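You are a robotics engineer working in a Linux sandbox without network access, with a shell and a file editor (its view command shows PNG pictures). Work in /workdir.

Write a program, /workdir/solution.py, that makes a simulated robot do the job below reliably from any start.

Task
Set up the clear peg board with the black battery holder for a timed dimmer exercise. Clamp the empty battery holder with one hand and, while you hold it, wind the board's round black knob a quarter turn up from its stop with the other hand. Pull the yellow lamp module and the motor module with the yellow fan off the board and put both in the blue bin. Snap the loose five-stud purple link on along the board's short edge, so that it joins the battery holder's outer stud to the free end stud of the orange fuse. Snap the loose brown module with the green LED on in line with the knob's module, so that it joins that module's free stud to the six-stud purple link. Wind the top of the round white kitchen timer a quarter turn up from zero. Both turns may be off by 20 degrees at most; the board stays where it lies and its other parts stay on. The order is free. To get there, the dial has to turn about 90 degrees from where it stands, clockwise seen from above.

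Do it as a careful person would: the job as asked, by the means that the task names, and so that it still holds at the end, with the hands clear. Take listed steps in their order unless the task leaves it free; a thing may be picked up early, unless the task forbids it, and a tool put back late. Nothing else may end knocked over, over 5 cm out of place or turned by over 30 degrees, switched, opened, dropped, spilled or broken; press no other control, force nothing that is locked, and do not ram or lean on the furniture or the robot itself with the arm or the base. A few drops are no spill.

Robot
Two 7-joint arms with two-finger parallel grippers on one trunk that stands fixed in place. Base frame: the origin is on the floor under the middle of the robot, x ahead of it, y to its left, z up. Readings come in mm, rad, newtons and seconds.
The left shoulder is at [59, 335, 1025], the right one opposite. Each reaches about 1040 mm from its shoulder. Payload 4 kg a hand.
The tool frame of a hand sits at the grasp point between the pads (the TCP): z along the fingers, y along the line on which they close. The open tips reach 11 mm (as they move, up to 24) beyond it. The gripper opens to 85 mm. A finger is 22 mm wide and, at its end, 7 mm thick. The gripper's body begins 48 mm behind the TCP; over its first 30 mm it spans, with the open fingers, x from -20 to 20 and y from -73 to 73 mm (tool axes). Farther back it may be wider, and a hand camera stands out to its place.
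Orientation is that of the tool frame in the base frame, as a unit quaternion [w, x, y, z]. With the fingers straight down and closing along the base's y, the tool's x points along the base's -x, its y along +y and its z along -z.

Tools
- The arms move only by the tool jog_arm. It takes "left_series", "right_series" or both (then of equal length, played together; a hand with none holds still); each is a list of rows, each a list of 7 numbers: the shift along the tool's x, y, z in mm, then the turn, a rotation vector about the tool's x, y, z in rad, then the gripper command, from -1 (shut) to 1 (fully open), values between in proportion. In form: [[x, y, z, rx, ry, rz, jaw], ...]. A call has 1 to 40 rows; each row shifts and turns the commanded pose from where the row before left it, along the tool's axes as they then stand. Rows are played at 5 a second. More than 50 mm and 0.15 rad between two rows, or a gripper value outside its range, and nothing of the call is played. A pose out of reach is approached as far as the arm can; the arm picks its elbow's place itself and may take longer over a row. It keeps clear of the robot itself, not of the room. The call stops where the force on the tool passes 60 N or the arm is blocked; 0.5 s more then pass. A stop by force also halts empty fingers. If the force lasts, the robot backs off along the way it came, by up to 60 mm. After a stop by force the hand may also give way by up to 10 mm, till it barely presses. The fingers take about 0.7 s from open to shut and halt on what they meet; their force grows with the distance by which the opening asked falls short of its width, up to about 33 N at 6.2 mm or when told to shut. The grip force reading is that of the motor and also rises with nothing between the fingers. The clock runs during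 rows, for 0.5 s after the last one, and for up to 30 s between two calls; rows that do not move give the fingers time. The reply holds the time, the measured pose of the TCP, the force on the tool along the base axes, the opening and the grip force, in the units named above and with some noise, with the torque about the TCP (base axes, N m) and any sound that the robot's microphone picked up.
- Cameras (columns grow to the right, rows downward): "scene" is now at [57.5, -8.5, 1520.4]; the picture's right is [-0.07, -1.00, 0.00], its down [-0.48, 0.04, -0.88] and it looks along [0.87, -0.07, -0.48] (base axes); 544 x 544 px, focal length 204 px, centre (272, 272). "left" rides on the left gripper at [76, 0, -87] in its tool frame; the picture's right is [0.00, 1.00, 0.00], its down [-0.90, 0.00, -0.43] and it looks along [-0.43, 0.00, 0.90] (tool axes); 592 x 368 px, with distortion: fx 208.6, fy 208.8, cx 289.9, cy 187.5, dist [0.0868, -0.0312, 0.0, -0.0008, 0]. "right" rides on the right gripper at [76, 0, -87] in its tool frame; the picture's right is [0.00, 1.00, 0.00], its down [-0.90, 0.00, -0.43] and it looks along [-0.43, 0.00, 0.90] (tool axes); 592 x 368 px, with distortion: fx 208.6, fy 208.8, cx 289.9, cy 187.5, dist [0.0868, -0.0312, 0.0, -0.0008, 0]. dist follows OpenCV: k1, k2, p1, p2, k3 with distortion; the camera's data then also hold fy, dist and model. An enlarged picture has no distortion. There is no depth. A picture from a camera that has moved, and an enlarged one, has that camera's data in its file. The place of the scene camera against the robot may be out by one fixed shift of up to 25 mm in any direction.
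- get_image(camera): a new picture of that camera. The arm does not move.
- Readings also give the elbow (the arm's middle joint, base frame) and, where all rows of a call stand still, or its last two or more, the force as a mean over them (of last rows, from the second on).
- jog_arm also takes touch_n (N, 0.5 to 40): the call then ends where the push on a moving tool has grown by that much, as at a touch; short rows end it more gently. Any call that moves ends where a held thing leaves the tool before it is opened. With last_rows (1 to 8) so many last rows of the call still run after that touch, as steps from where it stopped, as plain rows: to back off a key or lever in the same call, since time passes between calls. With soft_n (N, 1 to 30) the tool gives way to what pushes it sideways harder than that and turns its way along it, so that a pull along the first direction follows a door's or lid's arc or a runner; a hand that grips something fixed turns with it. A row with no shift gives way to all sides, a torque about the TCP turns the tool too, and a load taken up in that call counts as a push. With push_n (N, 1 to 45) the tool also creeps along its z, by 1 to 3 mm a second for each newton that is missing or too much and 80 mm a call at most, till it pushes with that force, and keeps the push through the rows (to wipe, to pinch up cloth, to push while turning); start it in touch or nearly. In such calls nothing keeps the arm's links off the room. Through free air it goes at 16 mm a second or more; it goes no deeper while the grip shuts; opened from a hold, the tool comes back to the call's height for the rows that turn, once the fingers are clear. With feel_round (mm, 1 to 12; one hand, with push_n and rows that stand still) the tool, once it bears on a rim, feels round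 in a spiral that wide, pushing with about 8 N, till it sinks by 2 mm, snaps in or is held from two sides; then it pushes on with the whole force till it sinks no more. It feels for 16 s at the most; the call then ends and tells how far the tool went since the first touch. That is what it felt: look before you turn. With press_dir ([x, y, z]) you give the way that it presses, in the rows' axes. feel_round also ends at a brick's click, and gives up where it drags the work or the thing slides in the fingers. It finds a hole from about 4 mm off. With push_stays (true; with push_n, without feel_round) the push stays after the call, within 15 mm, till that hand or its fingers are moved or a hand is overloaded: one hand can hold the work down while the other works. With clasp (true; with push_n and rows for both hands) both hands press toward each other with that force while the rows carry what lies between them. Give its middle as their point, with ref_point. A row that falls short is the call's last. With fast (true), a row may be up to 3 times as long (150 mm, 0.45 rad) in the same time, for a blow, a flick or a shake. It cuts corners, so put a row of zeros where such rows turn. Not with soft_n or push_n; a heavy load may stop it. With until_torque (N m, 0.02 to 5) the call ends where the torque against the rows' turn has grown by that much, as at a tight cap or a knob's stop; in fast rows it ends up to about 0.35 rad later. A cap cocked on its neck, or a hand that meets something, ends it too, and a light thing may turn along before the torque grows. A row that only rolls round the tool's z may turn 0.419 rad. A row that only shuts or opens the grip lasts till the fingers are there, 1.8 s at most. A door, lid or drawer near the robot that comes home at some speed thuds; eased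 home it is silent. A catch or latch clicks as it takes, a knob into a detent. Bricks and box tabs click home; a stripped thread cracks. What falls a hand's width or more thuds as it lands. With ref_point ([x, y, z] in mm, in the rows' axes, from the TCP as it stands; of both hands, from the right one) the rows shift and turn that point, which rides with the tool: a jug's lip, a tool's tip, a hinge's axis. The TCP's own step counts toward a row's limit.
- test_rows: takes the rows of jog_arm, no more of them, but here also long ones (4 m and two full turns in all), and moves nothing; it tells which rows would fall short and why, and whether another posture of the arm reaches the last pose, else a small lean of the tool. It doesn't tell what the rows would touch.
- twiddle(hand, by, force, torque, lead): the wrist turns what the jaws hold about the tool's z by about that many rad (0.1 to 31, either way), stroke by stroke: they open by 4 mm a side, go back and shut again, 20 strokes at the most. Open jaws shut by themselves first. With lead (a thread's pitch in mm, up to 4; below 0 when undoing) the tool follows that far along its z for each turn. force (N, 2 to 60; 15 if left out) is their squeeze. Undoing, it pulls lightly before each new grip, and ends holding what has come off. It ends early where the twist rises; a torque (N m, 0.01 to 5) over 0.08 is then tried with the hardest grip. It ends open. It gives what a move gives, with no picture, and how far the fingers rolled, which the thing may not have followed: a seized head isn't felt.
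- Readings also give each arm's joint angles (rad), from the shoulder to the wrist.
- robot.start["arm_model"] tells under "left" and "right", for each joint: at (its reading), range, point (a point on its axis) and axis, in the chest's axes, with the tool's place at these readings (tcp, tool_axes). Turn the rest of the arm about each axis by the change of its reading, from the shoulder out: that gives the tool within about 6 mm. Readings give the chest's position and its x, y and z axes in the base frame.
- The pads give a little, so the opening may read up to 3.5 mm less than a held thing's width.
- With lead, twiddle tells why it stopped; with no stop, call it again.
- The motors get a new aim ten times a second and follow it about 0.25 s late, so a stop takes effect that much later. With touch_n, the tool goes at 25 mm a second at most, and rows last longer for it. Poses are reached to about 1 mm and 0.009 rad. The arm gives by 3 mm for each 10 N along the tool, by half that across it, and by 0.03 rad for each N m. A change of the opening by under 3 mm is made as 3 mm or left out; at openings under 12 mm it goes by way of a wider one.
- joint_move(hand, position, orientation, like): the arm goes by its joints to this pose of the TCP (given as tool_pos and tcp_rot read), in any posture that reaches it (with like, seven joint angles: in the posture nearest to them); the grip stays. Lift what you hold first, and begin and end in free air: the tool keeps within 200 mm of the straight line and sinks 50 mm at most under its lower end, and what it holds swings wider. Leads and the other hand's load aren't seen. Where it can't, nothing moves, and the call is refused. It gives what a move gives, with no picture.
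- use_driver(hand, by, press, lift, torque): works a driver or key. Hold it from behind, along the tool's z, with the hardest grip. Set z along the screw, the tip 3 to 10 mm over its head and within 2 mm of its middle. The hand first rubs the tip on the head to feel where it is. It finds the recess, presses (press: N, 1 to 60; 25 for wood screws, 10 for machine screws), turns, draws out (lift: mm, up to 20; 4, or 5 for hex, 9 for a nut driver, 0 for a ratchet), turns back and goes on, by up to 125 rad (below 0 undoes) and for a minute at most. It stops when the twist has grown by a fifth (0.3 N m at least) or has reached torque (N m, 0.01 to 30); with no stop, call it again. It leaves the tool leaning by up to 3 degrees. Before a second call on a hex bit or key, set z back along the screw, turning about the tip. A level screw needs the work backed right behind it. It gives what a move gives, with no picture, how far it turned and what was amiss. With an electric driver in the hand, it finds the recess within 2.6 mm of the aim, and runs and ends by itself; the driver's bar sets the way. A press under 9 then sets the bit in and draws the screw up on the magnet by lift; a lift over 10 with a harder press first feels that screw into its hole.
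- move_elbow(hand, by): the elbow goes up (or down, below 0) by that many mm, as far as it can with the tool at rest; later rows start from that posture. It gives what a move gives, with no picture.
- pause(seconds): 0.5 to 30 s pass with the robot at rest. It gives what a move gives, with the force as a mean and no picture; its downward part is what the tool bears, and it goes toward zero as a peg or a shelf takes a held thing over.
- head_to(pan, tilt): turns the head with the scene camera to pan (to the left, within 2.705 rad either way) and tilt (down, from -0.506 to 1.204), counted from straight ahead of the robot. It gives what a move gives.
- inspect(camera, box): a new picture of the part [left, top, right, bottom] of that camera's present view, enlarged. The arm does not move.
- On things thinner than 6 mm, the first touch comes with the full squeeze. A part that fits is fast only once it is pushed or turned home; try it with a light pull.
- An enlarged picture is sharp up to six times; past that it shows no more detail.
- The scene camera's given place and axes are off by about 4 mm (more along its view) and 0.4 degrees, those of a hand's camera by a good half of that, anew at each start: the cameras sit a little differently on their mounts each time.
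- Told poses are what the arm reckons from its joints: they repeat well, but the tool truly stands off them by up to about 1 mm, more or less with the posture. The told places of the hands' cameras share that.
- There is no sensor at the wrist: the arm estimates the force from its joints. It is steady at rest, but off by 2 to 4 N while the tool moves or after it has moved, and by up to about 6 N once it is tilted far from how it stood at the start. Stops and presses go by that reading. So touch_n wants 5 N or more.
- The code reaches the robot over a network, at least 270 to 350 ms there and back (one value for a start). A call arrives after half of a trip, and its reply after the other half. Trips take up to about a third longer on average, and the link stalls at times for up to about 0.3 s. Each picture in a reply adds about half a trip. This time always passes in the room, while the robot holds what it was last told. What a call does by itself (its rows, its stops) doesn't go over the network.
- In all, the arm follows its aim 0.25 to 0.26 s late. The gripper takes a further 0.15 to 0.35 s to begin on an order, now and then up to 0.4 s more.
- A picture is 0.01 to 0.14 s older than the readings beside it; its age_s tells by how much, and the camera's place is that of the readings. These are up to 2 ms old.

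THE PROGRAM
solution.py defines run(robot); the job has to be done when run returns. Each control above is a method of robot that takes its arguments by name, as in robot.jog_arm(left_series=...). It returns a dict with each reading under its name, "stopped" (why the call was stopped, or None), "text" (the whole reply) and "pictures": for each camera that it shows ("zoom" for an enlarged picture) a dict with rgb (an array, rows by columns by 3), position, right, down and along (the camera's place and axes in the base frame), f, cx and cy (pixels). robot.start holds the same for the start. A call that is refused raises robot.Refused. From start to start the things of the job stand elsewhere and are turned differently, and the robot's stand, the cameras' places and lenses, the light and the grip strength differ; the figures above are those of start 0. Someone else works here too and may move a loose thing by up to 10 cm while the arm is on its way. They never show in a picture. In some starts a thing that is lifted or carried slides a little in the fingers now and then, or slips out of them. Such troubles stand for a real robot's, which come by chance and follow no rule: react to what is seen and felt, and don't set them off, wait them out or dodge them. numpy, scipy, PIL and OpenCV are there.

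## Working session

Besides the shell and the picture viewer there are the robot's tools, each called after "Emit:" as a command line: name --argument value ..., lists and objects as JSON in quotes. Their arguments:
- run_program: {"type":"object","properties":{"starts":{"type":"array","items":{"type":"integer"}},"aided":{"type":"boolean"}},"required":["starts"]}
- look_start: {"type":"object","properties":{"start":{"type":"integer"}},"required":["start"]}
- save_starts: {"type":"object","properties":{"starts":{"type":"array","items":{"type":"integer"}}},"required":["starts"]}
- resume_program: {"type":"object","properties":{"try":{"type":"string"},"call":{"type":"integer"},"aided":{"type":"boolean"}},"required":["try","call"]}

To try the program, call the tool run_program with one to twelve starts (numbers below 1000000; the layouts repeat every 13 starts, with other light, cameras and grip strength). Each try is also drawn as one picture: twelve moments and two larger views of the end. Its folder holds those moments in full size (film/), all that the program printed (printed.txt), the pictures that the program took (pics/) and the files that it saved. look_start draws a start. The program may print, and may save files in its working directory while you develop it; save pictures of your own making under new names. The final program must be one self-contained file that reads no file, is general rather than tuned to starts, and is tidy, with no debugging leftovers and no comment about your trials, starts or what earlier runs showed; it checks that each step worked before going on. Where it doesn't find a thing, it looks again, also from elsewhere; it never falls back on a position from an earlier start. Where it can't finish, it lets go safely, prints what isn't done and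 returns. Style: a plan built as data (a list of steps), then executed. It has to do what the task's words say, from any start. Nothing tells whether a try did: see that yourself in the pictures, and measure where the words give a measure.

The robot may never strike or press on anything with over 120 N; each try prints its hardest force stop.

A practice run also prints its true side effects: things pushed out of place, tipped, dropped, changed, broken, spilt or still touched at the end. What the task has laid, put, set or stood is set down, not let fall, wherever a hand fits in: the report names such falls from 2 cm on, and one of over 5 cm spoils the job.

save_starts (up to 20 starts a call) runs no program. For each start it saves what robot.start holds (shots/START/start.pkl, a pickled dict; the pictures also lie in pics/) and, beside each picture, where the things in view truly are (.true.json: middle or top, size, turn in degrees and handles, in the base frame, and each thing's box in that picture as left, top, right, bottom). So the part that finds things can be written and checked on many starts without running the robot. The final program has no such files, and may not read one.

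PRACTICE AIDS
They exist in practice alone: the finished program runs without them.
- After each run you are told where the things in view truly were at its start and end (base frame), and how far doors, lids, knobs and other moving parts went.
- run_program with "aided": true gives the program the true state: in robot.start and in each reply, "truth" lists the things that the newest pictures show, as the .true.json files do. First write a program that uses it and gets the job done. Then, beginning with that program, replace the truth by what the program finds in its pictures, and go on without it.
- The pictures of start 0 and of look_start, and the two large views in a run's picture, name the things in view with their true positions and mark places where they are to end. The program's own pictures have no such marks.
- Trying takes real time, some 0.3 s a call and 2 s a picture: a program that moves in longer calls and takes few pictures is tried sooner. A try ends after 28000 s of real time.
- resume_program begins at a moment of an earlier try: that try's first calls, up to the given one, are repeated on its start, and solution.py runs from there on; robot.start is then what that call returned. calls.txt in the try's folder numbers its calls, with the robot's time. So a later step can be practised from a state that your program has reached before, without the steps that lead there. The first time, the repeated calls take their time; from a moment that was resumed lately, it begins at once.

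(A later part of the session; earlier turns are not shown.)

```bash
cd /workdir/dev && cat d_bench.py
```

```text
# ---------------------------------------------------------------- knowing the bench

HOVER = 70.0                                      # a hand looks from this far before it goes in
FREE_HEIGHT, CARRY_HEIGHT = 170.0, 72.0           # least heights of travel over the bench
FALL_HALF = (260.0, 260.0)                        # how far a part that falls may bounce
CAMERA = np.array([76.0, 0.0, -87.0])             # in the tool frame
HAND_DOUBT = [2.5, 2.5, 5.0, 0.25, 0.25, 0.25]    # how far a camera's mount may be out
HEAD_DOUBT = [20.0, 20.0, 20.0, 0.4, 0.4, 0.4]


def slant(pose, place):
    """How far from the vertical a hand's camera sees a place."""
    ray = pose.point(CAMERA) - place.pose.at
    return math.degrees(math.atan2(math.hypot(*ray[:2]), ray[2]))


class Bench:
    """Where things are, how to find them again, and moves that keep clear of them."""

    def __init__(self, robot):
        self.robot = robot
        self.sounds = Counter()
        self.slips = {}                           # where a hand was when it lost a part
        self.arms = [Arm(robot, name, self.sounds, self.slips) for name in ("left", "right")]
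        self.wide = dict(robot.start["pictures"])
        self.first_poses = {arm.name: arm.pose for arm in self.arms}
        self.mounts = {camera: np.zeros(6) for camera in ("left", "right", "scene")}
        self.gains = {camera: white_balance(picture["rgb"]) for camera, picture in self.wide.items()}
        self.pan = None
        self.area = WORK_AREA
        self.places = {}
        self.seated = [LAMP, FAN]
        self.other_yellow = []

    # ------------------------------------------------------------ seeing

    def place(self, thing):
        if thing.name not in self.places:
            self.search(thing)
        return self.places[thing.name]

    def seat(self, part):
        return self.place(BOARD).child(*part.seat, UPPER_LEVEL)

    def is_seated(self, part):
        return any(part is other for other in self.seated)

    def face(self, pan):
        if pan != self.pan:
            self.robot.head_to(pan=pan, tilt=0.8)
            self.wide["scene"] = self.robot.get_image(camera="scene")["pictures"]["scene"]
            self.pan = pan

    def look(self, arm, points):
        """An enlarged view of the points from a hand's camera or, with no arm, from the head."""
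        camera = arm.name if arm else "scene"
        if arm:
            points = self.first_poses[camera].point(arm.measured.local(points))
        size = np.array(self.wide[camera]["rgb"].shape[1::-1], float)
        at = np.clip(View(self.wide[camera], self.mounts[camera]).pixels(points), 0, size)
        half = size / 2 * np.clip(1.05 * (np.ptp(at, axis=0) / size).max(), 1 / 6, 1.0)
        middle = np.clip((at.min(axis=0) + at.max(axis=0)) / 2, half, size - half)
        reply = self.robot.inspect(camera=camera, box=[*map(float, middle - half), *map(float, middle + half)])
        picture = reply["pictures"]["zoom"]
        return View(dict(picture, rgb=(picture["rgb"] * self.gains[camera]).astype(np.float32)), self.mounts[camera])

    def overview(self, pan=0.0):
        """Views of the whole work area from the head, with both arms out of the way."""
        self.park()
        self.face(pan)
        return [self.look(None, self.area.point(block(x0, x1, y - 240, y + 240, 0, top)))
                for x0, x1, top in ((-390, -100, 40), (-150, 380, BIN_RIM)) for y in (-430, 0, 430)]

    def lookouts(self):
        """Sets of views of the work area, each from somewhere else."""
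        for pan in (0.0, 0.3, -0.3):
            yield self.overview(pan)
        for arm in self.arms:
            for x, y in ((-170, 0), (-170, 250), (100, 250), (100, 0)):
                point = self.area.point([x, y * arm.side, 0])
                self.go(arm, self.vantage(arm, point, 330.0, 35.0))
                yield [self.look(arm, point + block(-300, 300, -400, 400, 0, 0))]

    def unlike(self, thing):
        """The known things that could be mistaken for this one, each as a place and a shape."""
        things = []
        if isinstance(thing, Part):
            things += [(self.places[other.name], [block(-78, 78, -120, 120, 0, BIN_RIM)])
                       for other in (BLUE_BIN, RED_BIN) if other.name in self.places]
        if thing is LINK and BOARD.name in self.places:
            things += [(self.places[BOARD.name], BOARD_LINKS)]
        if thing is LAMP and self.is_seated(FAN):
            things += [(self.seat(FAN), [rings([(40, 25), (40, 45)], 12)])]
        return things + (self.other_yellow if thing.pattern is YELLOW_SPOT else [])

    def note_other_yellow(self):
        """Note what is yellow beside the board, so that it is never taken for a module that fell."""
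        board = [(self.place(BOARD), [block(-150, 150, -110, 110, 0, 60)])]
        points = sheet(self.area, 500.0, 900.0, 0.0, 10.0)
        rgb, seen = mosaic([view.without(board) for view in self.overview()], points)
        yellow = cv2.morphologyEx(np.uint8(colours(rgb)["yellow"] * seen > 0.5), cv2.MORPH_OPEN, np.ones((2, 2)))
        count, labels = cv2.connectedComponents(cv2.dilate(yellow, np.ones((7, 7))))
        self.other_yellow = [(self.area, [self.area.local(points[labels == label])]) for label in range(1, count)]

    def spot(self, thing, views, around, half):
        """The rough place of a thing in some views, or None."""
        score, place = find([view.without(self.unlike(thing)) for view in views], thing.pattern, around, half)
        if score < thing.pattern.least:
            return None
        if thing.shape is BIN_SHAPE:
            views = sorted(views, key=lambda view: np.count_nonzero(view.outline(place, BIN_SHAPE, 0.2)))[-2:]
            starts = [place._replace(yaw=yaw) for yaw in range(0, 360, 45)]
            score, place = fit_outline(views, thing.pattern.patches[0][0], BIN_SHAPE, starts, 24.0)
            return place if score > 0.3 else None
        return place._replace(yaw=0.0) if thing is TIMER else place

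    def survey(self, things, views):
        """Note the places of those things that the views show. True if they show all."""
        for thing in things:
            place = self.spot(thing, views, self.area, WORK_HALF)
            if place:
                self.places[thing.name] = place
        return all(thing.name in self.places for thing in things)

    def search(self, thing):
        self.places.pop(thing.name, None)
        if not any(self.survey([thing], views) for views in self.lookouts()):
            raise Trouble("the %s is nowhere to be seen" % thing.name)

    def board_studs(self):
        """The board's studs that no loose part covers."""
        board, studs = self.place(BOARD), BOARD_STUDS
        for part in (LINK, LED):
            if part.name in self.places:
                covers = board.local(self.places[part.name].point(part.studs))
                studs = studs[cdist(studs[:, :2], covers[:, :2]).min(axis=1) > 12]
        return studs

    def over_board(self, place):
        return np.all(np.abs(self.place(BOARD).local(place.pose.at)[:2]) < [140, 98])

    def fit_part(self, view, part, rough, level):
        """A loose part's place from its studs. On the board its height has to be measured too."""
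        height, doubt = (level + UPPER_LEVEL, 10.0) if self.over_board(rough) else (level, 0.1)
        top = view.meet(view.pixels(rough.point([0, 0, PLATE])), height + PLATE)
        yaw = self.place(part).yaw + wrap(2 * (rough.yaw - self.place(part).yaw)) / 2
        return fit_studs(view, [Place(*top[:2], height, yaw)], part.studs, min(len(part.studs), 4), doubt)

    def measure(self, arm, thing):
        """Measure a thing with the hand's camera from where it is. The view, or None if it isn't there."""
        last = self.place(thing)._replace(z=arm.level)
        reach = np.abs(np.vstack(thing.shape)[:, :2]).max()
        margin = 15.0 if thing is BOARD else 45.0
        view = self.look(arm, np.vstack([last.point(np.vstack(thing.shape)) + shift
                                         for shift in block(-margin, margin, -margin, margin, 0, 0)]))
        if thing is BLUE_BIN:
            score, place = fit_outline([view], "blue", BIN_SHAPE, [last, last._replace(yaw=last.yaw + 180)], 16.0)
            place = place if score > 0.4 else None
        else:
            place = self.spot(thing, [view], last, (reach + 90.0,) * 2)
        if place and thing is TIMER:
            score, place = fit_outline([view], "white", DIAL_SHAPE, [place], 6.0)
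            place = place if score > 0.55 else None
        elif place and thing is BOARD:
            place = fit_board(view, place, self.board_studs(), 5)
        elif place and isinstance(thing, Part):
            place = self.fit_part(view, thing, place, arm.level)
        elif isinstance(thing, Part) and self.over_board(last):     # glare may hide its colour
            place = self.fit_part(view, thing, self.place(thing), arm.level)
            place = place if place and place.z > arm.level + UPPER_LEVEL - 3 else None
        if not place:
            return None
        self.places[thing.name] = place
        return view

    def vantage(self, arm, point, distance, pitch=0.0, aside=0.0):
        """A pose in free air from which the hand's camera has a point in view, clear of the fingers."""
        axes = attitude(arm.outward(point) + aside, pitch)
        for farther in range(0, 200, 20):
            pose = arm.drawn_in(Pose(point - axes @ (CAMERA + (distance + farther) * turn("y", -17)[:, 2]), axes))
            if gap(pose.point(arm.body()), self.obstacles()) > 15:
                break
        return pose

    def nearest(self, place):
        return min(self.arms, key=lambda arm: np.linalg.norm(arm.shoulder - place.pose.at))

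    def locate(self, thing, arm=None):
        """Measure the board or the bin from above, searching for it if it has gone."""
        arm = arm or self.nearest(self.place(thing))
        for aside in (0.0, 40.0, -40.0):
            if thing is BOARD:
                pose = self.vantage(arm, self.place(thing).pose.at, 250.0, aside=aside)
            else:
                pose = self.vantage(arm, self.place(thing).point([0, 0, 60]), 290.0, 42.0, aside / 2)
            self.go(arm, pose)
            view = self.measure(arm, thing)
            if view:
                return view
            self.search(thing)
        raise Trouble("the %s cannot be made out from close by" % thing.name)

    def views_around(self, place):
        """Views of a place from the head and, from three sides, from a hand."""
        arm, middle = self.nearest(place), place.point([0, 0, 15])
        box = middle + block(-100, 100, -100, 100, -15, 35)
        self.park()
        self.face(0.0)
        views = [self.look(None, box)]
        arm.opening = 85.0
        for pitch, aside in ((-20, 80 * arm.side), (15, 0), (-20, -80 * arm.side)):
            self.go(arm, self.vantage(arm, middle, 260.0, pitch, aside))
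            views.append(self.look(arm, box))
        return [view for view in views if view.sample([[middle]])[1].min() > 10]

    def find_fallen(self, part, around, any_way_up):
        """The pose of a part that fell near a place, or None if it is not seen outside the bins."""
        for views in self.lookouts():
            rough = self.spot(part, views, around._replace(z=self.area.z), FALL_HALF)
            if rough:
                views = [view.without(self.unlike(part)) for view in self.views_around(rough)]
                score, pose = fit_pose(views, part, rough, any_way_up)
                if score > 0.42:
                    return pose
        return None

    # ------------------------------------------------------------ moving

    def obstacles(self, *ignored):
        """The boxes that stand on the bench, each with its place."""
        boxes = [(self.places[thing.name], box) for thing in (BOARD, BLUE_BIN, RED_BIN, TIMER)
                 if thing.name in self.places and not any(thing is other for other in ignored) for box in thing.shape]
        if BOARD.name in self.places and not any(BOARD is other for other in ignored):
            boxes += [(self.seat(part), box) for part in self.seated for box in part.shape]
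        return boxes

    def other(self, arm):
        return self.arms[arm is self.arms[0]]

    def go(self, arm, goal, alone=True):
        """Take a hand to a pose in free air, no higher than the things on the way demand."""
        other = self.other(arm)
        if alone:
            self.park(other)
        body, obstacles = arm.body(), self.obstacles()

        def room(poses):
            return min(gap(np.vstack([pose.point(body) for pose in poses]), obstacles), arm.gap_to(other, other.pose, poses))

        needed = min(12.0, room([arm.pose, goal]) - 1)
        near = np.linalg.norm((goal.at - arm.pose.at)[:2]) < 110
        lowest = CARRY_HEIGHT if arm.load or near else FREE_HEIGHT
        for height in arm.level + np.arange(lowest, 280.0, 15.0):
            poses = arm.route(goal, height)
            if room(poses) >= needed:
                arm.follow(poses)
                arm.pose = arm.measured
                return
        raise Trouble("the %s arm has no free way" % arm.name)

    def carry_low(self, arm, goal):
        """Carry a part toward a point without raising it, as far as the way is free: it has less far to fall."""
        way = between(arm.pose, Pose(np.append(goal[:2], arm.pose.at[2]), arm.pose.axes), 30.0)
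        body, obstacles, walls = arm.body(), self.obstacles(), self.obstacles(BOARD, TIMER)
        arm.follow(list(itertools.takewhile(lambda pose: arm.reaches(pose) and gap(pose.point(body), obstacles) > 10
                                            and gap(pose.point(body), walls) > 50, way)))

    def park(self, *arms):
        for arm in arms or self.arms:
            if np.linalg.norm(arm.pose.at - arm.home.at) > 10:
                self.go(arm, arm.home, alone=False)
                arm.untwist()

    def effort(self, arm, pose, points, obstacles):
        """How awkward it is for a hand to go in to a pose; infinite where it cannot."""
        way = [pose.backed(distance) for distance in np.linspace(HOVER, 0.0, 5)]
        if not arm.reaches(*way):
            return math.inf
        room = gap(np.vstack([step.point(points) for step in way]), obstacles)
        elbow, _, roll = np.abs(arm.bends(pose))
        strain = 3 * roll + 40 * max(0.0, roll - 2.3) + 10 * max(0.0, 0.7 - elbow)
        return math.inf if room < 1.5 else strain + 3 * max(0.0, 15 - room)

    def close_in(self, thing, plan, opening):
        """Hover before the pose that `plan` picks and measure the thing there, until it stays put.

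        Returns the arm and the pose, corrected by the measurement.
        """
        for _ in range(4):
            expected = self.place(thing)
            arm, pose = plan()
            if not arm.load:
                arm.opening = opening
            hovers = [arm.drawn_in(Pose(pose.point([x, 0, z]), pose.axes)) for x, z in ((0, -HOVER), (-35, -HOVER - 20))]
            vantages = [self.vantage(arm, expected.pose.at, 250.0, *way) for way in ((0, 0), (35, 30), (10, -60))]
            for viewpoint in [hover for hover in hovers if slant(hover, expected) < 50] + vantages:
                self.go(arm, viewpoint)
                if self.measure(arm, thing):
                    break
            else:
                self.search(thing)
                continue
            found = self.place(thing)
            if found.distance(expected) < 8 and abs(wrap(found.yaw - expected.yaw)) < 5:
                pose = found.pose.times(expected.pose.inverse()).times(pose)
                if viewpoint is not hovers[0]:
                    self.go(arm, hovers[0])
                arm.line(arm.drawn_in(pose.backed(HOVER - 20)))
                return arm, pose
        raise Trouble("the %s is never where it was last seen" % thing.name)


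def easiest(options, what):
    """Of options that begin with their effort, the rest of the easiest."""
    best = min(options, key=lambda option: option[0], default=[math.inf])
    if math.isinf(best[0]):
        raise Trouble("no hand can get at the %s" % what)
    return best[1:]
```

```bash
cd /workdir/dev && sed -n 1,290p e_job.py
```

```text
# ---------------------------------------------------------------- the steps

QUARTER = 90.0
GRIP_LEANS = {LAMP.name: (-36, -22, 0, 20), FAN.name: (-38, -25)}     # the fan's blades bar the others
HOLDER_OPENING, KNOB_OPENING = 67.0, 28.0
KNOB_STROKE, KNOB_PUSH = 100.0, 3.0               # the longest stroke, and N on the knob's top


class Job(Bench):
    """The steps of the job. Each can be begun again from wherever it broke off."""

    def __init__(self, robot):
        super().__init__(robot)
        self.bin_contents, self.bin_spots_used = [], []     # x and y in the bin, and a weight
        self.rests = {}                                     # where each loose part lay on the bench
        self.vain_presses = 0
        self.dial_turn = 0.0

    # ------------------------------------------------------------ getting ready

    def find_things(self):
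        self.survey([BOARD, BLUE_BIN, RED_BIN, TIMER], self.overview())
        self.place(BOARD)

    def calibrate_hand(self, index):
        """Learn where a hand's camera sits, from three views of the board and one touch."""
        arm = self.arms[index]
        arm.opening = 85.0
        sightings, places = [], []
        for aside in (-80.0 * arm.side, 80.0 * arm.side, 0.0):
            board = self.place(BOARD)
            self.go(arm, self.vantage(arm, board.pose.at, 250.0, aside=aside))
            view = self.look(arm, board.point(block(-150, 130, -110, 90, 10, 10)))
            place = self.spot(BOARD, [view], board, (230.0, 230.0))
            place = place and fit_board(view, place, BOARD_STUDS, 7, 30.0)
            if place:
                sightings.append((view.picture, *sight_studs(view, place, BOARD_STUDS, 2.5)))
                places.append(place)
                self.places[BOARD.name] = place
        if len(places) < 2 or max(place.distance(places[0]) for place in places) > 20:
            self.search(BOARD)
            raise Trouble("the views of the board do not agree")
        _, board = adjust(sightings, places[-1], HAND_DOUBT + [50, 50, 30, 20])
        probes = [(stud[2], Pose(board.point(stud), attitude(board.yaw + heading)).backed(fingertip(0)))
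                  for stud in PROBE_STUDS for heading in range(0, 360, 90)]
        pose, = easiest(((self.effort(arm, pose, hand_points(40), self.obstacles(BOARD)) + height, pose)
                         for height, pose in probes), BOARD.name)
        arm.opening = 0.0
        self.go(arm, pose.raised(35))
        with arm.visit(pose.raised(-14), 0.0, touch=True) as touched:
            if not touched:
                raise Trouble("the board was not felt where it was seen")
            arm.level = board.z + arm.measured.at[2] - pose.at[2]
        self.area = WORK_AREA._replace(z=arm.level)
        self.mounts[arm.name], self.places[BOARD.name] = adjust(
            sightings, board._replace(z=arm.level), HAND_DOUBT + [50, 50, 0.01, 20])

    def calibrate_head(self):
        """Learn where the head's camera sits from the measured board, then find all things anew."""
        self.park()
        self.face(0.0)
        board = self.place(BOARD)
        view = self.look(None, board.point(block(-180, 170, -140, 130, 10, 10)))
        seen = self.spot(BOARD, [view], board, (220.0, 220.0))
        seen = seen and fit_board(view, seen, BOARD_STUDS, 6, 30.0)
        if not seen:
            raise Trouble("the head camera cannot make out the board")
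        sighting = (view.picture, *sight_studs(view, seen, BOARD_STUDS, 2.5))
        self.mounts["scene"], _ = adjust([sighting], board, HEAD_DOUBT + [0.01] * 4)
        self.survey([BLUE_BIN, RED_BIN, TIMER, LINK, LED], self.overview())

    # ------------------------------------------------------------ taking parts

    def carrier(self, part):
        return next((arm for arm in self.arms if arm.load and arm.load.part is part), None)

    def take(self, arm, part, lying, pose, thinnest=None):
        """Go in, grip a part and lift it."""
        pops = self.sounds["pop"]
        with arm.visit(pose, arm.opening):
            arm.grip(0.0)
            if not (thinnest or part.width - 3) < arm.width < part.width + 3:
                raise Trouble("the fingers did not close on the %s" % part.name)
            arm.load = Load(part, squared(arm.measured.inverse().times(lying)), arm.width, arm.pose)
            self.seated = [other for other in self.seated if other is not part]
            self.places.pop(part.name, None)
            self.slips.pop(part.name, None)
            try:
                arm.line(pose.raised(24), 4.0)
            finally:
                self.sounds["pop"] = max(pops, self.sounds["pop"] - 1)    # the part's own
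        return arm

    def pull_off(self, part):
        """Pull a module off the board, held by one end so that the other can reach deep into the bin."""
        def plan():
            seat, options = self.seat(part), []
            for arm, lean in itertools.product(self.arms, GRIP_LEANS[part.name]):
                height = 1.5 + 0.16 * abs(lean)
                poses = [Pose(seat.point([0, 27.0 * end, height]), attitude(seat.yaw + 90 * end, lean))
                         .backed(fingertip(part.width)) for end in (1, -1)]
                efforts = [self.effort(arm, pose, hand_points(32), self.obstacles(BOARD)) for pose in poses]
                if not math.isinf(min(efforts)):
                    pose = poses[np.argmin(efforts)]
                    cost = self.way_into_bin(arm, part, pose.inverse().times(seat.pose))[0]
                    options.append((0.15 * min(efforts) + cost, arm, pose))
            return easiest(options, part.name)

        arm, pose = self.close_in(BOARD, plan, 32.0)
        return self.take(arm, part, self.seat(part).pose, pose)

    def way_to_grip(self, part, lying, then, alongs, pitches):
        """The hand, its pose and its opening for a loose part; `then` tells the effort of going on with a hold."""
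        edge_up = abs(lying.axes[2, 0])
        heading = bearing(lying.axes[:, 2 if edge_up > 0.7 else 0])
        opening = np.abs(turn("z", heading)[:, 0] @ lying.axes) @ [part.width, 0.0, STUD_TOP] + 12
        points = np.vstack([hand_points(opening), hand_points(opening - 12)])
        obstacles = self.obstacles() + [(lying, box) for box in part.shape[1:]]
        options = []
        for arm, along in itertools.product(self.arms, alongs):
            tip = lying.point([0, along, STUD_TOP / 2]) - UP * (3 + 3.5 * edge_up)
            tip[2] = max(tip[2], arm.level + 2)
            grips = []
            for end, pitch, lean in itertools.product((90, -90), pitches, (0, 4, 8, 12)):
                axes = arm.leaned(attitude(heading + end, pitch), tip, lean)
                pose = Pose(tip + UP * 0.15 * (lean + abs(pitch)), axes).backed(fingertip(part.width))
                grips.append((self.effort(arm, pose, points, obstacles) + 2 * lean + abs(along) + 0.3 * abs(pitch), pose))
            options += [(effort + then(arm, part, squared(pose.inverse().times(lying)))[0], arm, pose, opening)
                        for effort, pose in sorted(grips, key=lambda grip: grip[0])[:2] if effort < math.inf]
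        return easiest(options, part.name)

    def pick_up(self, part, then):
        """Pick up a part that lies flat, near its middle."""
        arm, pose = self.close_in(
            part, lambda: self.way_to_grip(part, self.place(part).pose, then, (0, 14, -14), [0])[:2], part.width + 12)
        self.rests.setdefault(part.name, self.place(part))
        return self.take(arm, part, self.place(part).pose, pose)

    def pick_fallen(self, part, lying, then):
        arm, pose, opening = self.way_to_grip(part, lying, then, (0, 14, -14, 28, -28), (0, 20, -20, 38, -38))
        arm.opening = opening
        self.go(arm, arm.drawn_in(pose.backed(HOVER)))
        return self.take(arm, part, lying, pose, 3.0)

    def release(self, arm):
        width, arm.load = arm.load.width, None
        arm.grip(width + 9)

    def set_down(self, arm, pose):
        """Lower a held part to a pose of the hand, or as far as it goes, and let go."""
        part, hold, width, _ = arm.load
        self.go(arm, arm.drawn_in(pose.backed(HOVER)))
        with arm.visit(pose.raised(8), width + 9, touch=True) as touched:
            if not touched:
                arm.line(pose.raised(-3), 3.0, touch_n=TOUCH)
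            self.release(arm)
        lying = pose.times(hold)
        self.places[part.name] = Place(*lying.at, bearing(lying.axes[:, 0]))

    # ------------------------------------------------------------ into the bin

    def look_into_bin(self, arm=None):
        """Measure the bin, and note the spots of its floor on which something lies; the yellow things are tall."""
        view = self.locate(BLUE_BIN, arm)
        floor = sheet(self.place(BLUE_BIN), 56.0, 96.0, BIN_FLOOR + 7, 8.0)
        rgb, inside = view.sample(floor)
        fits = colours(rgb)
        taken = (fits["blue"] < 0.2) & (rgb.max(axis=-1) > 40) & (inside > 0)
        spots = self.place(BLUE_BIN).local(floor[taken])[:, :2]
        self.bin_contents = np.column_stack([spots, 0.02 + 0.1 * fits["yellow"][taken]]).tolist()

    def way_into_bin(self, arm, part, hold):
        """The cost of the gentlest way to set a held part down in the bin, its outer pose and its inner."""
        bin_ = self.place(BLUE_BIN)
        held = hold.point(np.vstack(part.shape))
        points = np.vstack([held, hand_points(part.width + 9)])
        shoulder = bin_.local(arm.shoulder)
        spots = np.reshape(self.bin_contents + self.bin_spots_used, (-1, 3))

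        def poses(x, y, heading, pitch, slant, fall):
            axes = (Rotation.from_euler("z", heading[:, None], degrees=True).as_matrix() @ DOWNWARD
                    @ Rotation.from_euler("y", pitch[:, None], degrees=True).as_matrix())
            inner = np.column_stack([x, y, BIN_FLOOR + fall - (axes[:, 2] @ held.T).min(axis=1)])
            back = -axes[:, :, 1][:, [1, 0]] * [-1, 1] * np.tan(np.radians(slant))[:, None]
            outer = inner + np.column_stack([back, np.ones(len(x))]) * (BIN_RIM + 15 - BIN_FLOOR - fall)[:, None]
            return axes, outer, inner

        def breach(axes, outer, inner):
            cloud, worst = points @ axes.transpose(0, 2, 1), np.zeros(len(axes))
            for at in np.linspace(outer, inner, 9):
                span = np.linalg.norm(at - HAND * axes[:, :, 2] - shoulder, axis=1)
                worst = np.maximum.reduce([worst, 6 - room_in_bin(cloud + at[:, None]), span - STRETCH + 4])
            return worst

        def cost(values):
            axes, outer, inner = poses(*values)
            lying = (held @ axes.transpose(0, 2, 1) + inner[:, None])[:, :, None]
            apart = np.linalg.norm(lying[..., :2] - spots[:, :2], axis=-1) + 0.12 * lying[..., 2]
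            crowding = np.maximum(16 - apart.min(axis=1), 0) @ spots[:, 2]
            sink = (axes @ hold.point([0, 0, 12]) + inner)[:, 2] - 12 - BIN_FLOOR
            return 0.5 * (sink + values[-1]) + 3 * np.maximum(sink - 38, 0) + crowding + 20 * breach(axes, outer, inner)

        ahead = bearing(-shoulder)
        bounds = [(-55, 55), (-100, 85), (ahead - 60, ahead + 60), (-10, 55), (0, 55), (0, 60)]
        best = least_of(cost, [bounds] * 2, 10, 90)
        way = poses(*best.x[:, None])
        axes, outer, inner = (array[0] for array in way)
        return (best.fun if breach(*way)[0] < 4 else math.inf,
                bin_.pose.times(Pose(outer, axes)), bin_.pose.times(Pose(inner, axes)))

    def lower_into_bin(self, arm):
        part, hold, width, _ = arm.load
        for _ in range(3):
            expected = self.place(BLUE_BIN)
            outer, inner = easiest([self.way_into_bin(arm, part, hold)], "floor of the bin")
            self.carry_low(arm, outer.at)
            self.go(arm, outer)
            if not self.measure(arm, BLUE_BIN):
                self.look_into_bin(arm)
            elif self.place(BLUE_BIN).distance(expected) < 5:
                break
        else:
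            raise Trouble("the bin is never where it was last seen")
        held = self.place(BLUE_BIN).local(inner.times(hold).point(np.vstack(part.shape)))
        self.bin_spots_used.append([*held[np.argsort(held[:, 2])[:2], :2].mean(axis=0), 1.0])
        with arm.visit(Pose(inner.at + 0.12 * (outer.at - inner.at), inner.axes), width + 9):
            arm.line(inner.raised(-3), 3.0, touch_n=TOUCH)
            self.release(arm)

    def by_bin(self, point, margin):
        return np.all(np.abs(self.place(BLUE_BIN).local(point[:3])[:2]) < np.add([67, 108], margin))

    def stow(self, part):
        """Put a module in the bin, from its seat or from wherever it has fallen."""
        if self.is_seated(part):
            self.look_into_bin()
            self.pull_off(part)
        elif not self.carrier(part):
            lost = self.slips.get(part.name, self.place(BLUE_BIN))
            lying = self.find_fallen(part, lost, True)
            if lying and not self.by_bin(lying.at, 0):
                self.pick_fallen(part, lying, self.way_into_bin)
            elif lying or self.by_bin(lost, 80):
                return
            else:
                raise Trouble("the %s is nowhere to be seen" % part.name)
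        self.lower_into_bin(self.carrier(part))
        if self.spot(part, self.overview(), self.place(BLUE_BIN), FALL_HALF):
            raise Trouble("something yellow lies outside the bin")

    # ------------------------------------------------------------ the knob

    def sight_knob(self, arm):
        """Look between the open fingers: the middle of the knob's top, and its turn from the stop."""
        board = self.place(BOARD)._replace(z=arm.level)
        arm.grip(KNOB_OPENING)
        for aside in (-30.0, 30.0, 0.0):
            seen = knob_top(self.look(arm, board.point(KNOB + block(-20, 20, -20, 20, -5, 5))), board.point(KNOB))
            if seen:
                return seen[0], (board.yaw - seen[1] + 45.0) % 360.0 - 45.0
            arm.line(arm.pose.turned(aside))
        raise Trouble("the line on the knob cannot be made out")

    def turn_knob(self, arm, axes):
        """Roll the knob under the shut fingertips; a pinch would lever its module off the pegs.

        The strokes end with the hand turned to `axes`. The fingers slip a little, so each is measured.
        """
        loose, push, stroke, turned = self.loose, KNOB_PUSH, 0.0, 0.0
        for strokes_left in range(6, -1, -1):
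            before = turned
            top, turned = self.sight_knob(arm)
            if abs(QUARTER - turned) < 10:
                return
            if self.loose > loose or not strokes_left:
                break
            if stroke:
                push += 1.6 * float(np.clip(1 - (turned - before) / stroke, 0.0, 1.0))
            stroke = float(np.clip(1.12 * (QUARTER - turned), -KNOB_STROKE, KNOB_STROKE))
            start = Pose(top, axes).turned(max(stroke, 0.0)).backed(fingertip(0))
            arm.grip(0.0)
            arm.line(start.raised(4))
            if not arm.line(start.raised(-4), 1.0, touch_n=TOUCH):
                raise Trouble("the knob was not felt where it was seen")
            count = math.ceil(abs(stroke) / 7.5)
            arm.push(push)
            arm.push(push, [[0.0, 0.0, 0.0, 0.0, 0.0, math.radians(stroke) / count, -1.0]] * count)
            arm.line(arm.pose.raised(10), 3.0)
```

```bash
cd /workdir/dev && sed -n 290,560p e_job.py; cat y_slip.py y_a.py z_debug.py
```

```text
            arm.line(arm.pose.raised(10), 3.0)
            arm.pose = arm.measured
        raise Trouble("the knob stands at %.0f degrees" % turned)

    def two_hand_poses(self):
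        """The hand that clamps the holder and its pose, and the pose in which the other ends on the knob."""
        board, obstacles, options = self.place(BOARD), self.obstacles(BOARD), []
        for clamp, winder in (self.arms, self.arms[::-1]):
            grips = [(pitch, Pose(board.point(HOLDER), attitude(board.yaw + 90 * end, pitch)).backed(fingertip(HOLDER_WIDTH)))
                     for end in (1, -1) for pitch in range(-24, 25, 8)]
            grips = [(self.effort(clamp, pose, hand_points(HOLDER_OPENING), obstacles) + abs(pitch), pose)
                     for pitch, pose in grips]
            for heading in range(0, 360, 30):
                last = Pose(board.point(KNOB), attitude(heading)).backed(fingertip(0))
                sweep = [last.turned(angle) for angle in np.linspace(0.0, KNOB_STROKE, 4)]
                effort = max(self.effort(winder, pose, hand_points(KNOB_OPENING), obstacles) for pose in sweep)
                if math.isinf(effort) or not winder.reaches(*sweep):
                    continue
                for grip_effort, grip in grips:
                    if grip_effort < math.inf:
                        room = winder.gap_to(clamp, grip, sweep + [sweep[-1].backed(HOVER)])
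                        options.append((effort + grip_effort + 2 * max(0.0, 70 - room) if room > 12 else math.inf,
                                        clamp, grip, last))
        return easiest(options, "battery holder and the knob at once")

    @contextmanager
    def clamping(self, arm):
        """Hold the battery holder, about which the open fingers stand."""
        loose = self.loose
        try:
            arm.grip(HOLDER_WIDTH + 0.2, HOLDER_WIDTH - 3)
            if abs(arm.width - HOLDER_WIDTH) > 2:
                raise Trouble("the fingers did not close on the battery holder")
            if self.loose > loose:
                raise Trouble("the battery holder has come loose")
            yield
        finally:
            arm.grip(HOLDER_OPENING)

    def wind_knob(self):
        """Both hands go in before the clamp shuts, since an arm on its way shakes the other."""
        self.press_loose_parts()
        clamp, *poses = self.two_hand_poses()
        winder = self.other(clamp)
        grip, last = (self.place(BOARD).pose.inverse().times(pose) for pose in poses)
        _, grip = self.close_in(BOARD, lambda: (clamp, self.place(BOARD).pose.times(grip)), HOLDER_OPENING)
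        last = self.place(BOARD)._replace(z=winder.level).pose.times(last)
        winder.opening = KNOB_OPENING
        with clamp.visit(grip, HOLDER_OPENING):
            try:
                self.go(winder, last.turned(KNOB_STROKE).backed(HOVER), alone=False)
                with winder.visit(last.turned(KNOB_STROKE).raised(8), KNOB_OPENING), self.clamping(clamp):
                    self.turn_knob(winder, last.axes)
            finally:
                self.park(winder)

    # ------------------------------------------------------------ pressing

    def press(self, arm, pose, depth):
        """Push down with shut fingers, harder each time, until something snaps. True if it did."""
        snaps = self.sounds["snap"]
        arm.grip(0.0)
        with arm.visit(pose.raised(4), 0.0):
            touched = arm.line(pose.raised(-depth), 1.0, touch_n=TOUCH)
            for force in (14, 18, 24) if touched else ():
                arm.push(force)
                if self.sounds["snap"] > snaps:
                    return True
        return False

    def way_to_press(self, point, yaw):
        """The hand, and its pose with shut fingers on a point, their broad side along `yaw`."""
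        options = []
        for arm, end, lean in itertools.product(self.arms, (0, 180), (0, 3, 6, 10, 15)):
            pose = Pose(point + UP * 0.15 * lean, arm.leaned(attitude(yaw + end), point, lean)).backed(fingertip(0))
            effort = self.effort(arm, pose, hand_points(0), self.obstacles(BOARD))
            options.append((effort + 8 * lean + 0.05 * np.linalg.norm(point - arm.pose.at), arm, pose))
        return easiest(options, BOARD.name)

    @property
    def loose(self):
        """How many more parts were heard to pop off than to snap on, apart from those that were meant to."""
        return self.sounds["pop"] - self.sounds["snap"]

    def press_loose_parts(self):
        """Press the parts that the hands may have strained, one by one, until none is loose."""
        added = [(*part.seat, UPPER_LEVEL + PLATE + 2) for part in (LINK, LED) if self.is_seated(part)]
        for spot in added + PRESS_SPOTS:
            if self.loose > 0 and self.vain_presses < 2 * len(PRESS_SPOTS):     # the board creeps under each
                snapped = self.press(*self.close_in(BOARD, lambda: self.way_to_press(
                    self.place(BOARD).point(spot), self.place(BOARD).yaw), 0.0), 6.0)
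                self.vain_presses = 0 if snapped else self.vain_presses + 1

    def secure_parts(self):
        self.press_loose_parts()
        if self.loose > 0:
            raise Trouble("a part was heard to come loose and does not snap back")

    # ------------------------------------------------------------ snapping parts on

    def way_onto(self, place, arm, part, hold):
        """The effort of laying a held part on a place, and the hand's pose for it."""
        poses = [place.child(0, 0, 0, end).pose.times(hold.inverse()) for end in (0, 180)]
        return min(((self.effort(arm, pose, hand_points(part.width + 9), self.obstacles(BOARD)), pose) for pose in poses),
                   key=lambda option: option[0])

    def off_seat(self, part):
        """How far the farther end stud of a part is from the stud that it belongs on."""
        ends = [place.point(part.studs[[0, -1]])[:, :2] for place in (self.place(part), self.seat(part))]
        return cdist(*ends).min(axis=1).max()

    def off_hold(self, arm):
        """How far the camera sees a held part's studs from where they should be: it may have slid."""
        part, lying = arm.load.part, arm.measured.times(arm.load.hold)
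        view = self.look(arm, lying.point(block(-25, 25, -70, 70, 0, PLATE)))
        errors = stud_errors(view, lying, *sight_studs(view, lying, part.studs, 10.0))
        agree = len(errors) >= min(len(part.studs), 4) and np.ptp(errors, axis=0).max() < 3
        return np.append(errors.mean(axis=0), 0.0) if agree else np.zeros(3)

    def lay_on_seat(self, arm):
        part, hold, width, taken = arm.load
        _, pose = self.close_in(BOARD, lambda: (arm, *easiest(
            [self.way_onto(self.seat(part), arm, part, hold)], "place of the " + part.name)), 0.0)
        pose = Pose(pose.at - self.off_hold(arm), pose.axes)
        with arm.visit(pose.raised(7), width + 9, touch=True) as touched:
            if not touched:
                arm.pose = arm.measured
                arm.line(pose.raised(-2), 3.0, touch_n=TOUCH)
                self.places[part.name] = self.seat(part)
                self.release(arm)
        if arm.load:
            self.set_down(arm, taken)
            raise Trouble("the %s met something above its studs" % part.name)

    def lay_flat(self, part):
        """Take a part that lies askew back to where it lay on the bench."""
        lying = self.find_fallen(part, self.slips.get(part.name) or self.place(part), False)
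        if not lying:
            raise Trouble("the %s is nowhere to be seen" % part.name)
        way_back = partial(self.way_onto, self.rests[part.name])
        arm = self.pick_fallen(part, lying, way_back)
        self.set_down(arm, *easiest([way_back(arm, part, arm.load.hold)], "bench"))

    def press_home(self, part):
        def plan():
            place = self.place(part)
            return self.way_to_press(place.point([0, 0, STUD_TOP if part is LINK else PLATE]), place.yaw + 90)

        arm, pose = self.close_in(part, plan, part.width + 12)
        self.measure(arm, BOARD)
        if self.off_seat(part) > 3:
            raise Trouble("the %s does not lie on its studs" % part.name)
        if not self.press(arm, pose, 6.0):
            raise Trouble("the %s did not snap" % part.name)
        self.seated.append(part)
        self.sounds["snap"] -= 1

    def snap_on(self, part):
        if not self.carrier(part):
            if part.name in self.slips or (
                    part.name in self.rests and self.over_board(self.place(part)) and self.off_seat(part) > 8):
                self.lay_flat(part)
            self.pick_up(part, partial(self.way_onto, self.seat(part)))
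        self.lay_on_seat(self.carrier(part))
        self.press_home(part)

    # ------------------------------------------------------------ the timer

    def read_scale(self):
        self.face(0.0)
        view = self.look(None, self.place(TIMER).point(block(-45, 45, -45, 45, 20, 70)))
        return dial_scale(view, fit_outline([view], "white", DIAL_SHAPE, [self.place(TIMER)], 3.0)[1])

    def turn_dial(self, angle):
        """One stroke: grip the dial alone and turn it, pressing the timer's base onto the bench."""
        pivot = np.array([-5.0, 0.0, fingertip(2 * DIAL_RADIUS)])

        def plan():
            point, obstacles, options = self.place(TIMER).point([0, 0, DIAL_GRIP]), self.obstacles(TIMER), []
            for arm, pitch, aside in itertools.product(self.arms, range(0, 41, 5), range(-90, 91, 15)):
                turns = [attitude(arm.outward(point) + aside + angle * share, pitch) for share in (0.5, 0.0, -0.5)]
                sweep = [Pose(point - axes @ pivot, axes) for axes in turns]
                effort = max(self.effort(arm, pose, hand_points(80), obstacles) for pose in sweep)
                options.append((effort + 0.5 * pitch + 0.02 * np.linalg.norm(point - arm.pose.at), arm, sweep[0]))
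            return easiest(options, TIMER.name)

        arm, pose = self.close_in(TIMER, plan, 80.0)
        before = self.read_scale()
        down = -UP @ pose.axes
        press = turn("y", math.degrees(math.atan2(down[0], down[2])) / 3) @ down
        with arm.visit(pose, 80.0):
            arm.grip(0.0)
            if abs(arm.width - 2 * DIAL_RADIUS) > 3:
                raise Trouble("the fingers did not close on the dial")
            count = math.ceil(abs(angle) / 3)
            rows = [[0.0, 0.0, 0.0, *map(float, down * math.radians(angle) / count), -1.0]] * count
            arm.push(12, press_dir=press.tolist())
            arm.push(12, rows + arm.rows([arm.pose] * 2), press_dir=press.tolist(), ref_point=pivot.tolist())
            arm.grip(80.0)
            arm.line(arm.drawn_in(arm.pose.backed(45)))
        self.measure(arm, TIMER)
        turned = dial_shift(before, self.read_scale(), angle + 6)
        self.dial_turn += angle if turned is None else turned
        return turned

    def wind_timer(self):
        """Wind in short strokes, a little past the mark, since the dial runs back."""
        for _ in range(7):
            missing = QUARTER + 6 - self.dial_turn
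            if missing < 7:
                return
            self.turn_dial(min(missing, 33.0))
        raise Trouble("the dial has turned only %.0f degrees" % self.dial_turn)

    # ------------------------------------------------------------ the end

    def let_go(self):
        """Put back whatever is still held, and take the hands away."""
        for arm in self.arms:
            if arm.load:
                self.set_down(arm, arm.load.taken)
        self.park()


Step = namedtuple("Step", "text action arguments needed")

PLAN = [
    Step("find the things", Job.find_things, (), True),
    Step("calibrate the left hand", Job.calibrate_hand, (0,), True),
    Step("calibrate the right hand", Job.calibrate_hand, (1,), True),
    Step("calibrate the head camera", Job.calibrate_head, (), False),
    Step("note what else is yellow", Job.note_other_yellow, (), False),
    Step("put the lamp module in the blue bin", Job.stow, (LAMP,), False),
    Step("put the fan module in the blue bin", Job.stow, (FAN,), False),
    Step("clamp the holder and wind the knob", Job.wind_knob, (), False),
    Step("see that the board's own parts are fast", Job.secure_parts, (), False),
    Step("snap on the five-stud link", Job.snap_on, (LINK,), False),
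    Step("snap on the LED module", Job.snap_on, (LED,), False),
    Step("see that all parts are fast", Job.secure_parts, (), False),
    Step("wind the timer", Job.wind_timer, (), False),
    Step("take the hands clear", Job.let_go, (), False),
]
ATTEMPTS = 6


def attempt(job, step):
    """Carry out a step, beginning again after trouble. True if it worked."""
    for _ in range(ATTEMPTS):
        try:
            step.action(job, *step.arguments)
            return True
        except (Trouble, job.robot.Refused) as trouble:
            print("%s: %s" % (step.text, trouble))
    return False


def run(robot):
    job = Job(robot)
    undone = []
    for index, step in enumerate(PLAN):
        if not attempt(job, step):
            attempt(job, PLAN[-1])
            undone += PLAN[index:-1] if step.needed else [step]
            if step.needed:
                break
    print("Not done: " + "; ".join(step.text for step in undone) if undone else "All steps are done.")


# ---- experiment: open the fingers at a random moment of a carry
_SLIP = {}
_follow = Arm.follow
def _f(self, poses, **options):
    if self.load and not options and self.load.part.name in _WHICH:
        name = self.load.part.name
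        if name not in _SLIP:
            seed = int(self.robot.start['pictures']['scene']['rgb'].astype(int).sum()) + len(name) + ord(name[0]) + _SALT
            _SLIP[name] = int(np.random.default_rng(seed).integers(3, 42 if self.load.part.pattern is YELLOW_SPOT else 26))
        if 0 < _SLIP[name] <= len(poses):
            n, _SLIP[name] = _SLIP[name], 0
            _follow(self, poses[:n]); load, self.load = self.load, None
            _L('INJECT %s at %s' % (name, self.measured.times(load.hold).at))
            self.grip(load.width + 4, 0.0); self.load = load
            return _follow(self, [self.pose])
        _SLIP[name] = max(0, _SLIP[name] - len(poses))
    return _follow(self, poses, **options)
Arm.follow = _f
_WHICH, _SALT = (LAMP.name, FAN.name), 0
PLAN[7:-1] = []


# ---- debugging tail
import traceback
np.set_printoptions(precision=1, suppress=True, linewidth=200)
_NAMES = {BOARD.name: 'practice board', BLUE_BIN.name: 'spares bin', TIMER.name: 'dial', LINK.name: 'five-stud link', LED.name: 'green led module', LAMP.name: 'lamp module', FAN.name: 'fan motor'}
_LOG = []
class _Proxy:
    def __init__(s, robot):
        s.r = robot; s.start = robot.start; s.Refused = robot.Refused; s.T = {}; s.t = 0; s.n = 0; s.last = {}
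    def __getattr__(s, name):
        def call(**k):
            r = getattr(s.r, name)(**k); s.n += 1; s.t = r.get('time', s.t)
            if r.get('truth') is not None:
                s.last = {t['name']: t for t in r['truth']}; s.T.update(s.last)
            heard = [l for l in r['text'].splitlines() if l.startswith('heard') or 'reach' in l]
            if name in ('jog_arm', 'joint_move', 'move_elbow'):
                h = k.get('hand') or ('left' if 'left_series' in k else 'right')
                opts = {a: b for a, b in k.items() if 'series' not in a and a in ('touch_n', 'push_n', 'by')}
                _L('  %s %s n=%d %s p=%s F=%s w=%.1f g=%.0f q7=%.2f sw=%.2f %s %s' % (name[:3], h[0], len(k.get(h + '_series', [])), opts or '', np.array(r[h + '_tool_pos']), np.array(r[h + '_contact_force']), r[h + '_width'], r[h + '_gripper_force'], r[h + '_joint angles'][6], _swivel(r, h), (r['stopped'] or '')[15:75], heard or ''))
            elif heard: _L('  %s %s' % (name, heard))
            return r
        return call
def _swivel(r, h):
    side = 1 if h == 'left' else -1; w, x, y, z = r[h + '_tcp_rot']; S = np.array(_P.start['chest position']) + [60, 330 * side, 0]
    W = Pose(np.array(r[h + '_tool_pos']), Rotation.from_quat([x, y, z, w]).as_matrix()).backed(HAND).at; a = (W - S) / np.linalg.norm(W - S)
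    up = UP - a * a[2]; up /= np.linalg.norm(up); e = np.array(r[h + '_elbow']) - S
    return math.atan2(e @ np.cross(up, a) * side, e @ up)
def _L(text):
    _LOG.append('%3d %5.1f %s' % (_P.n, _P.t, text))
_measure = Bench.measure
def _m(self, arm, thing):
    v = _measure(self, arm, thing); p = self.places.get(thing.name); t = _P.last.get(_NAMES[thing.name])
    _L('MEASURE %s %s %s %s truth %s' % (arm.name[0], thing.name, 'ok' if v else 'FAILED', np.array(p), t and (t['centre'], t.get('yaw'), t.get('tilt'), t.get('now'))))
    return v
Bench.measure = _m
def _wrap(owner, name, show):
    f = getattr(owner, name) if owner else globals()[name]
    def g(*a, **k):
        r = f(*a, **k); _L('%s %s' % (name.upper(), show(r, *a))); return r
    setattr(owner, name, g) if owner else globals().__setitem__(name, g)
_wrap(Bench, 'survey', lambda r, s, things, v: {t.name: np.array(s.places.get(t.name)) for t in things})
_wrap(Job, 'sight_knob', lambda r, *a: (r and (r[0].round(2).tolist(), round(r[1])), _P.T.get('dimmer knob', {}).get('now')))
_wrap(Job, 'way_into_bin', lambda r, s, a, p, h: (a.name, round(float(r[0]), 1), r[2].at))
_wrap(None, 'dial_shift', lambda r, *a: (r, _P.T.get('dial', {}).get('now')))
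_wrap(Job, 'off_seat', lambda r, *a: round(r, 1))
def _held(s, arm):
    t = _P.last.get(_NAMES[arm.load.part.name]); P = arm.measured.times(arm.load.hold)
    return t and (P.local(t['centre']).round(1).tolist(), np.sign(arm.load.hold.axes[0, 1]), t['tilt'])
_wrap(Job, 'off_hold', lambda r, s, arm: (r, _held(s, arm)))
_wrap(None, 'fit_pose', lambda r, v, part, rough, up: (len(v), round(float(r[0]), 2), np.array(rough), r[1].at, round(math.degrees(math.acos(r[1].axes[2, 2]))), round(bearing(r[1].axes[:, 0])), (lambda t: t and (t['centre'], t['yaw'], t['tilt']))(_P.T.get(_NAMES[part.name]))))
_rel = Job.release
def _r(self, arm):
    _L('RELEASE %s %s' % (arm.load.part.name, np.array(arm.measured.times(arm.load.hold).at)) + ' err %s' % (arm.measured.times(arm.load.hold).at - self.seat(arm.load.part).pose.at)) if arm.load.part.name in (LINK.name, LED.name) else None; _rel(self, arm)
Job.release = _r
_attempt = attempt
def attempt(job, step):
    _L('== %s %s' % (step.text, dict(+job.sounds) or '')); return _attempt(job, step)
_print = print
def print(*a):
    _L('PRINT ' + ' '.join(map(str, a))); _print('%.0f' % _P.t, *a)
_run = run
def run(robot):
    global _P
    _P = _Proxy(robot)
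    try:
        _run(_P)
    except Exception:
        _print(traceback.format_exc()[-900:])
    _print('sounds', ' '.join(l[l.index('heard') + 7:-2].replace('pop', 'P').replace('snap', 'S').replace(', ', '') + '@%.0f' % float(l.split()[1]) for l in _LOG if 'heard:' in l))
    open('log.txt', 'w').write('\n'.join(_LOG) + '\n')
```

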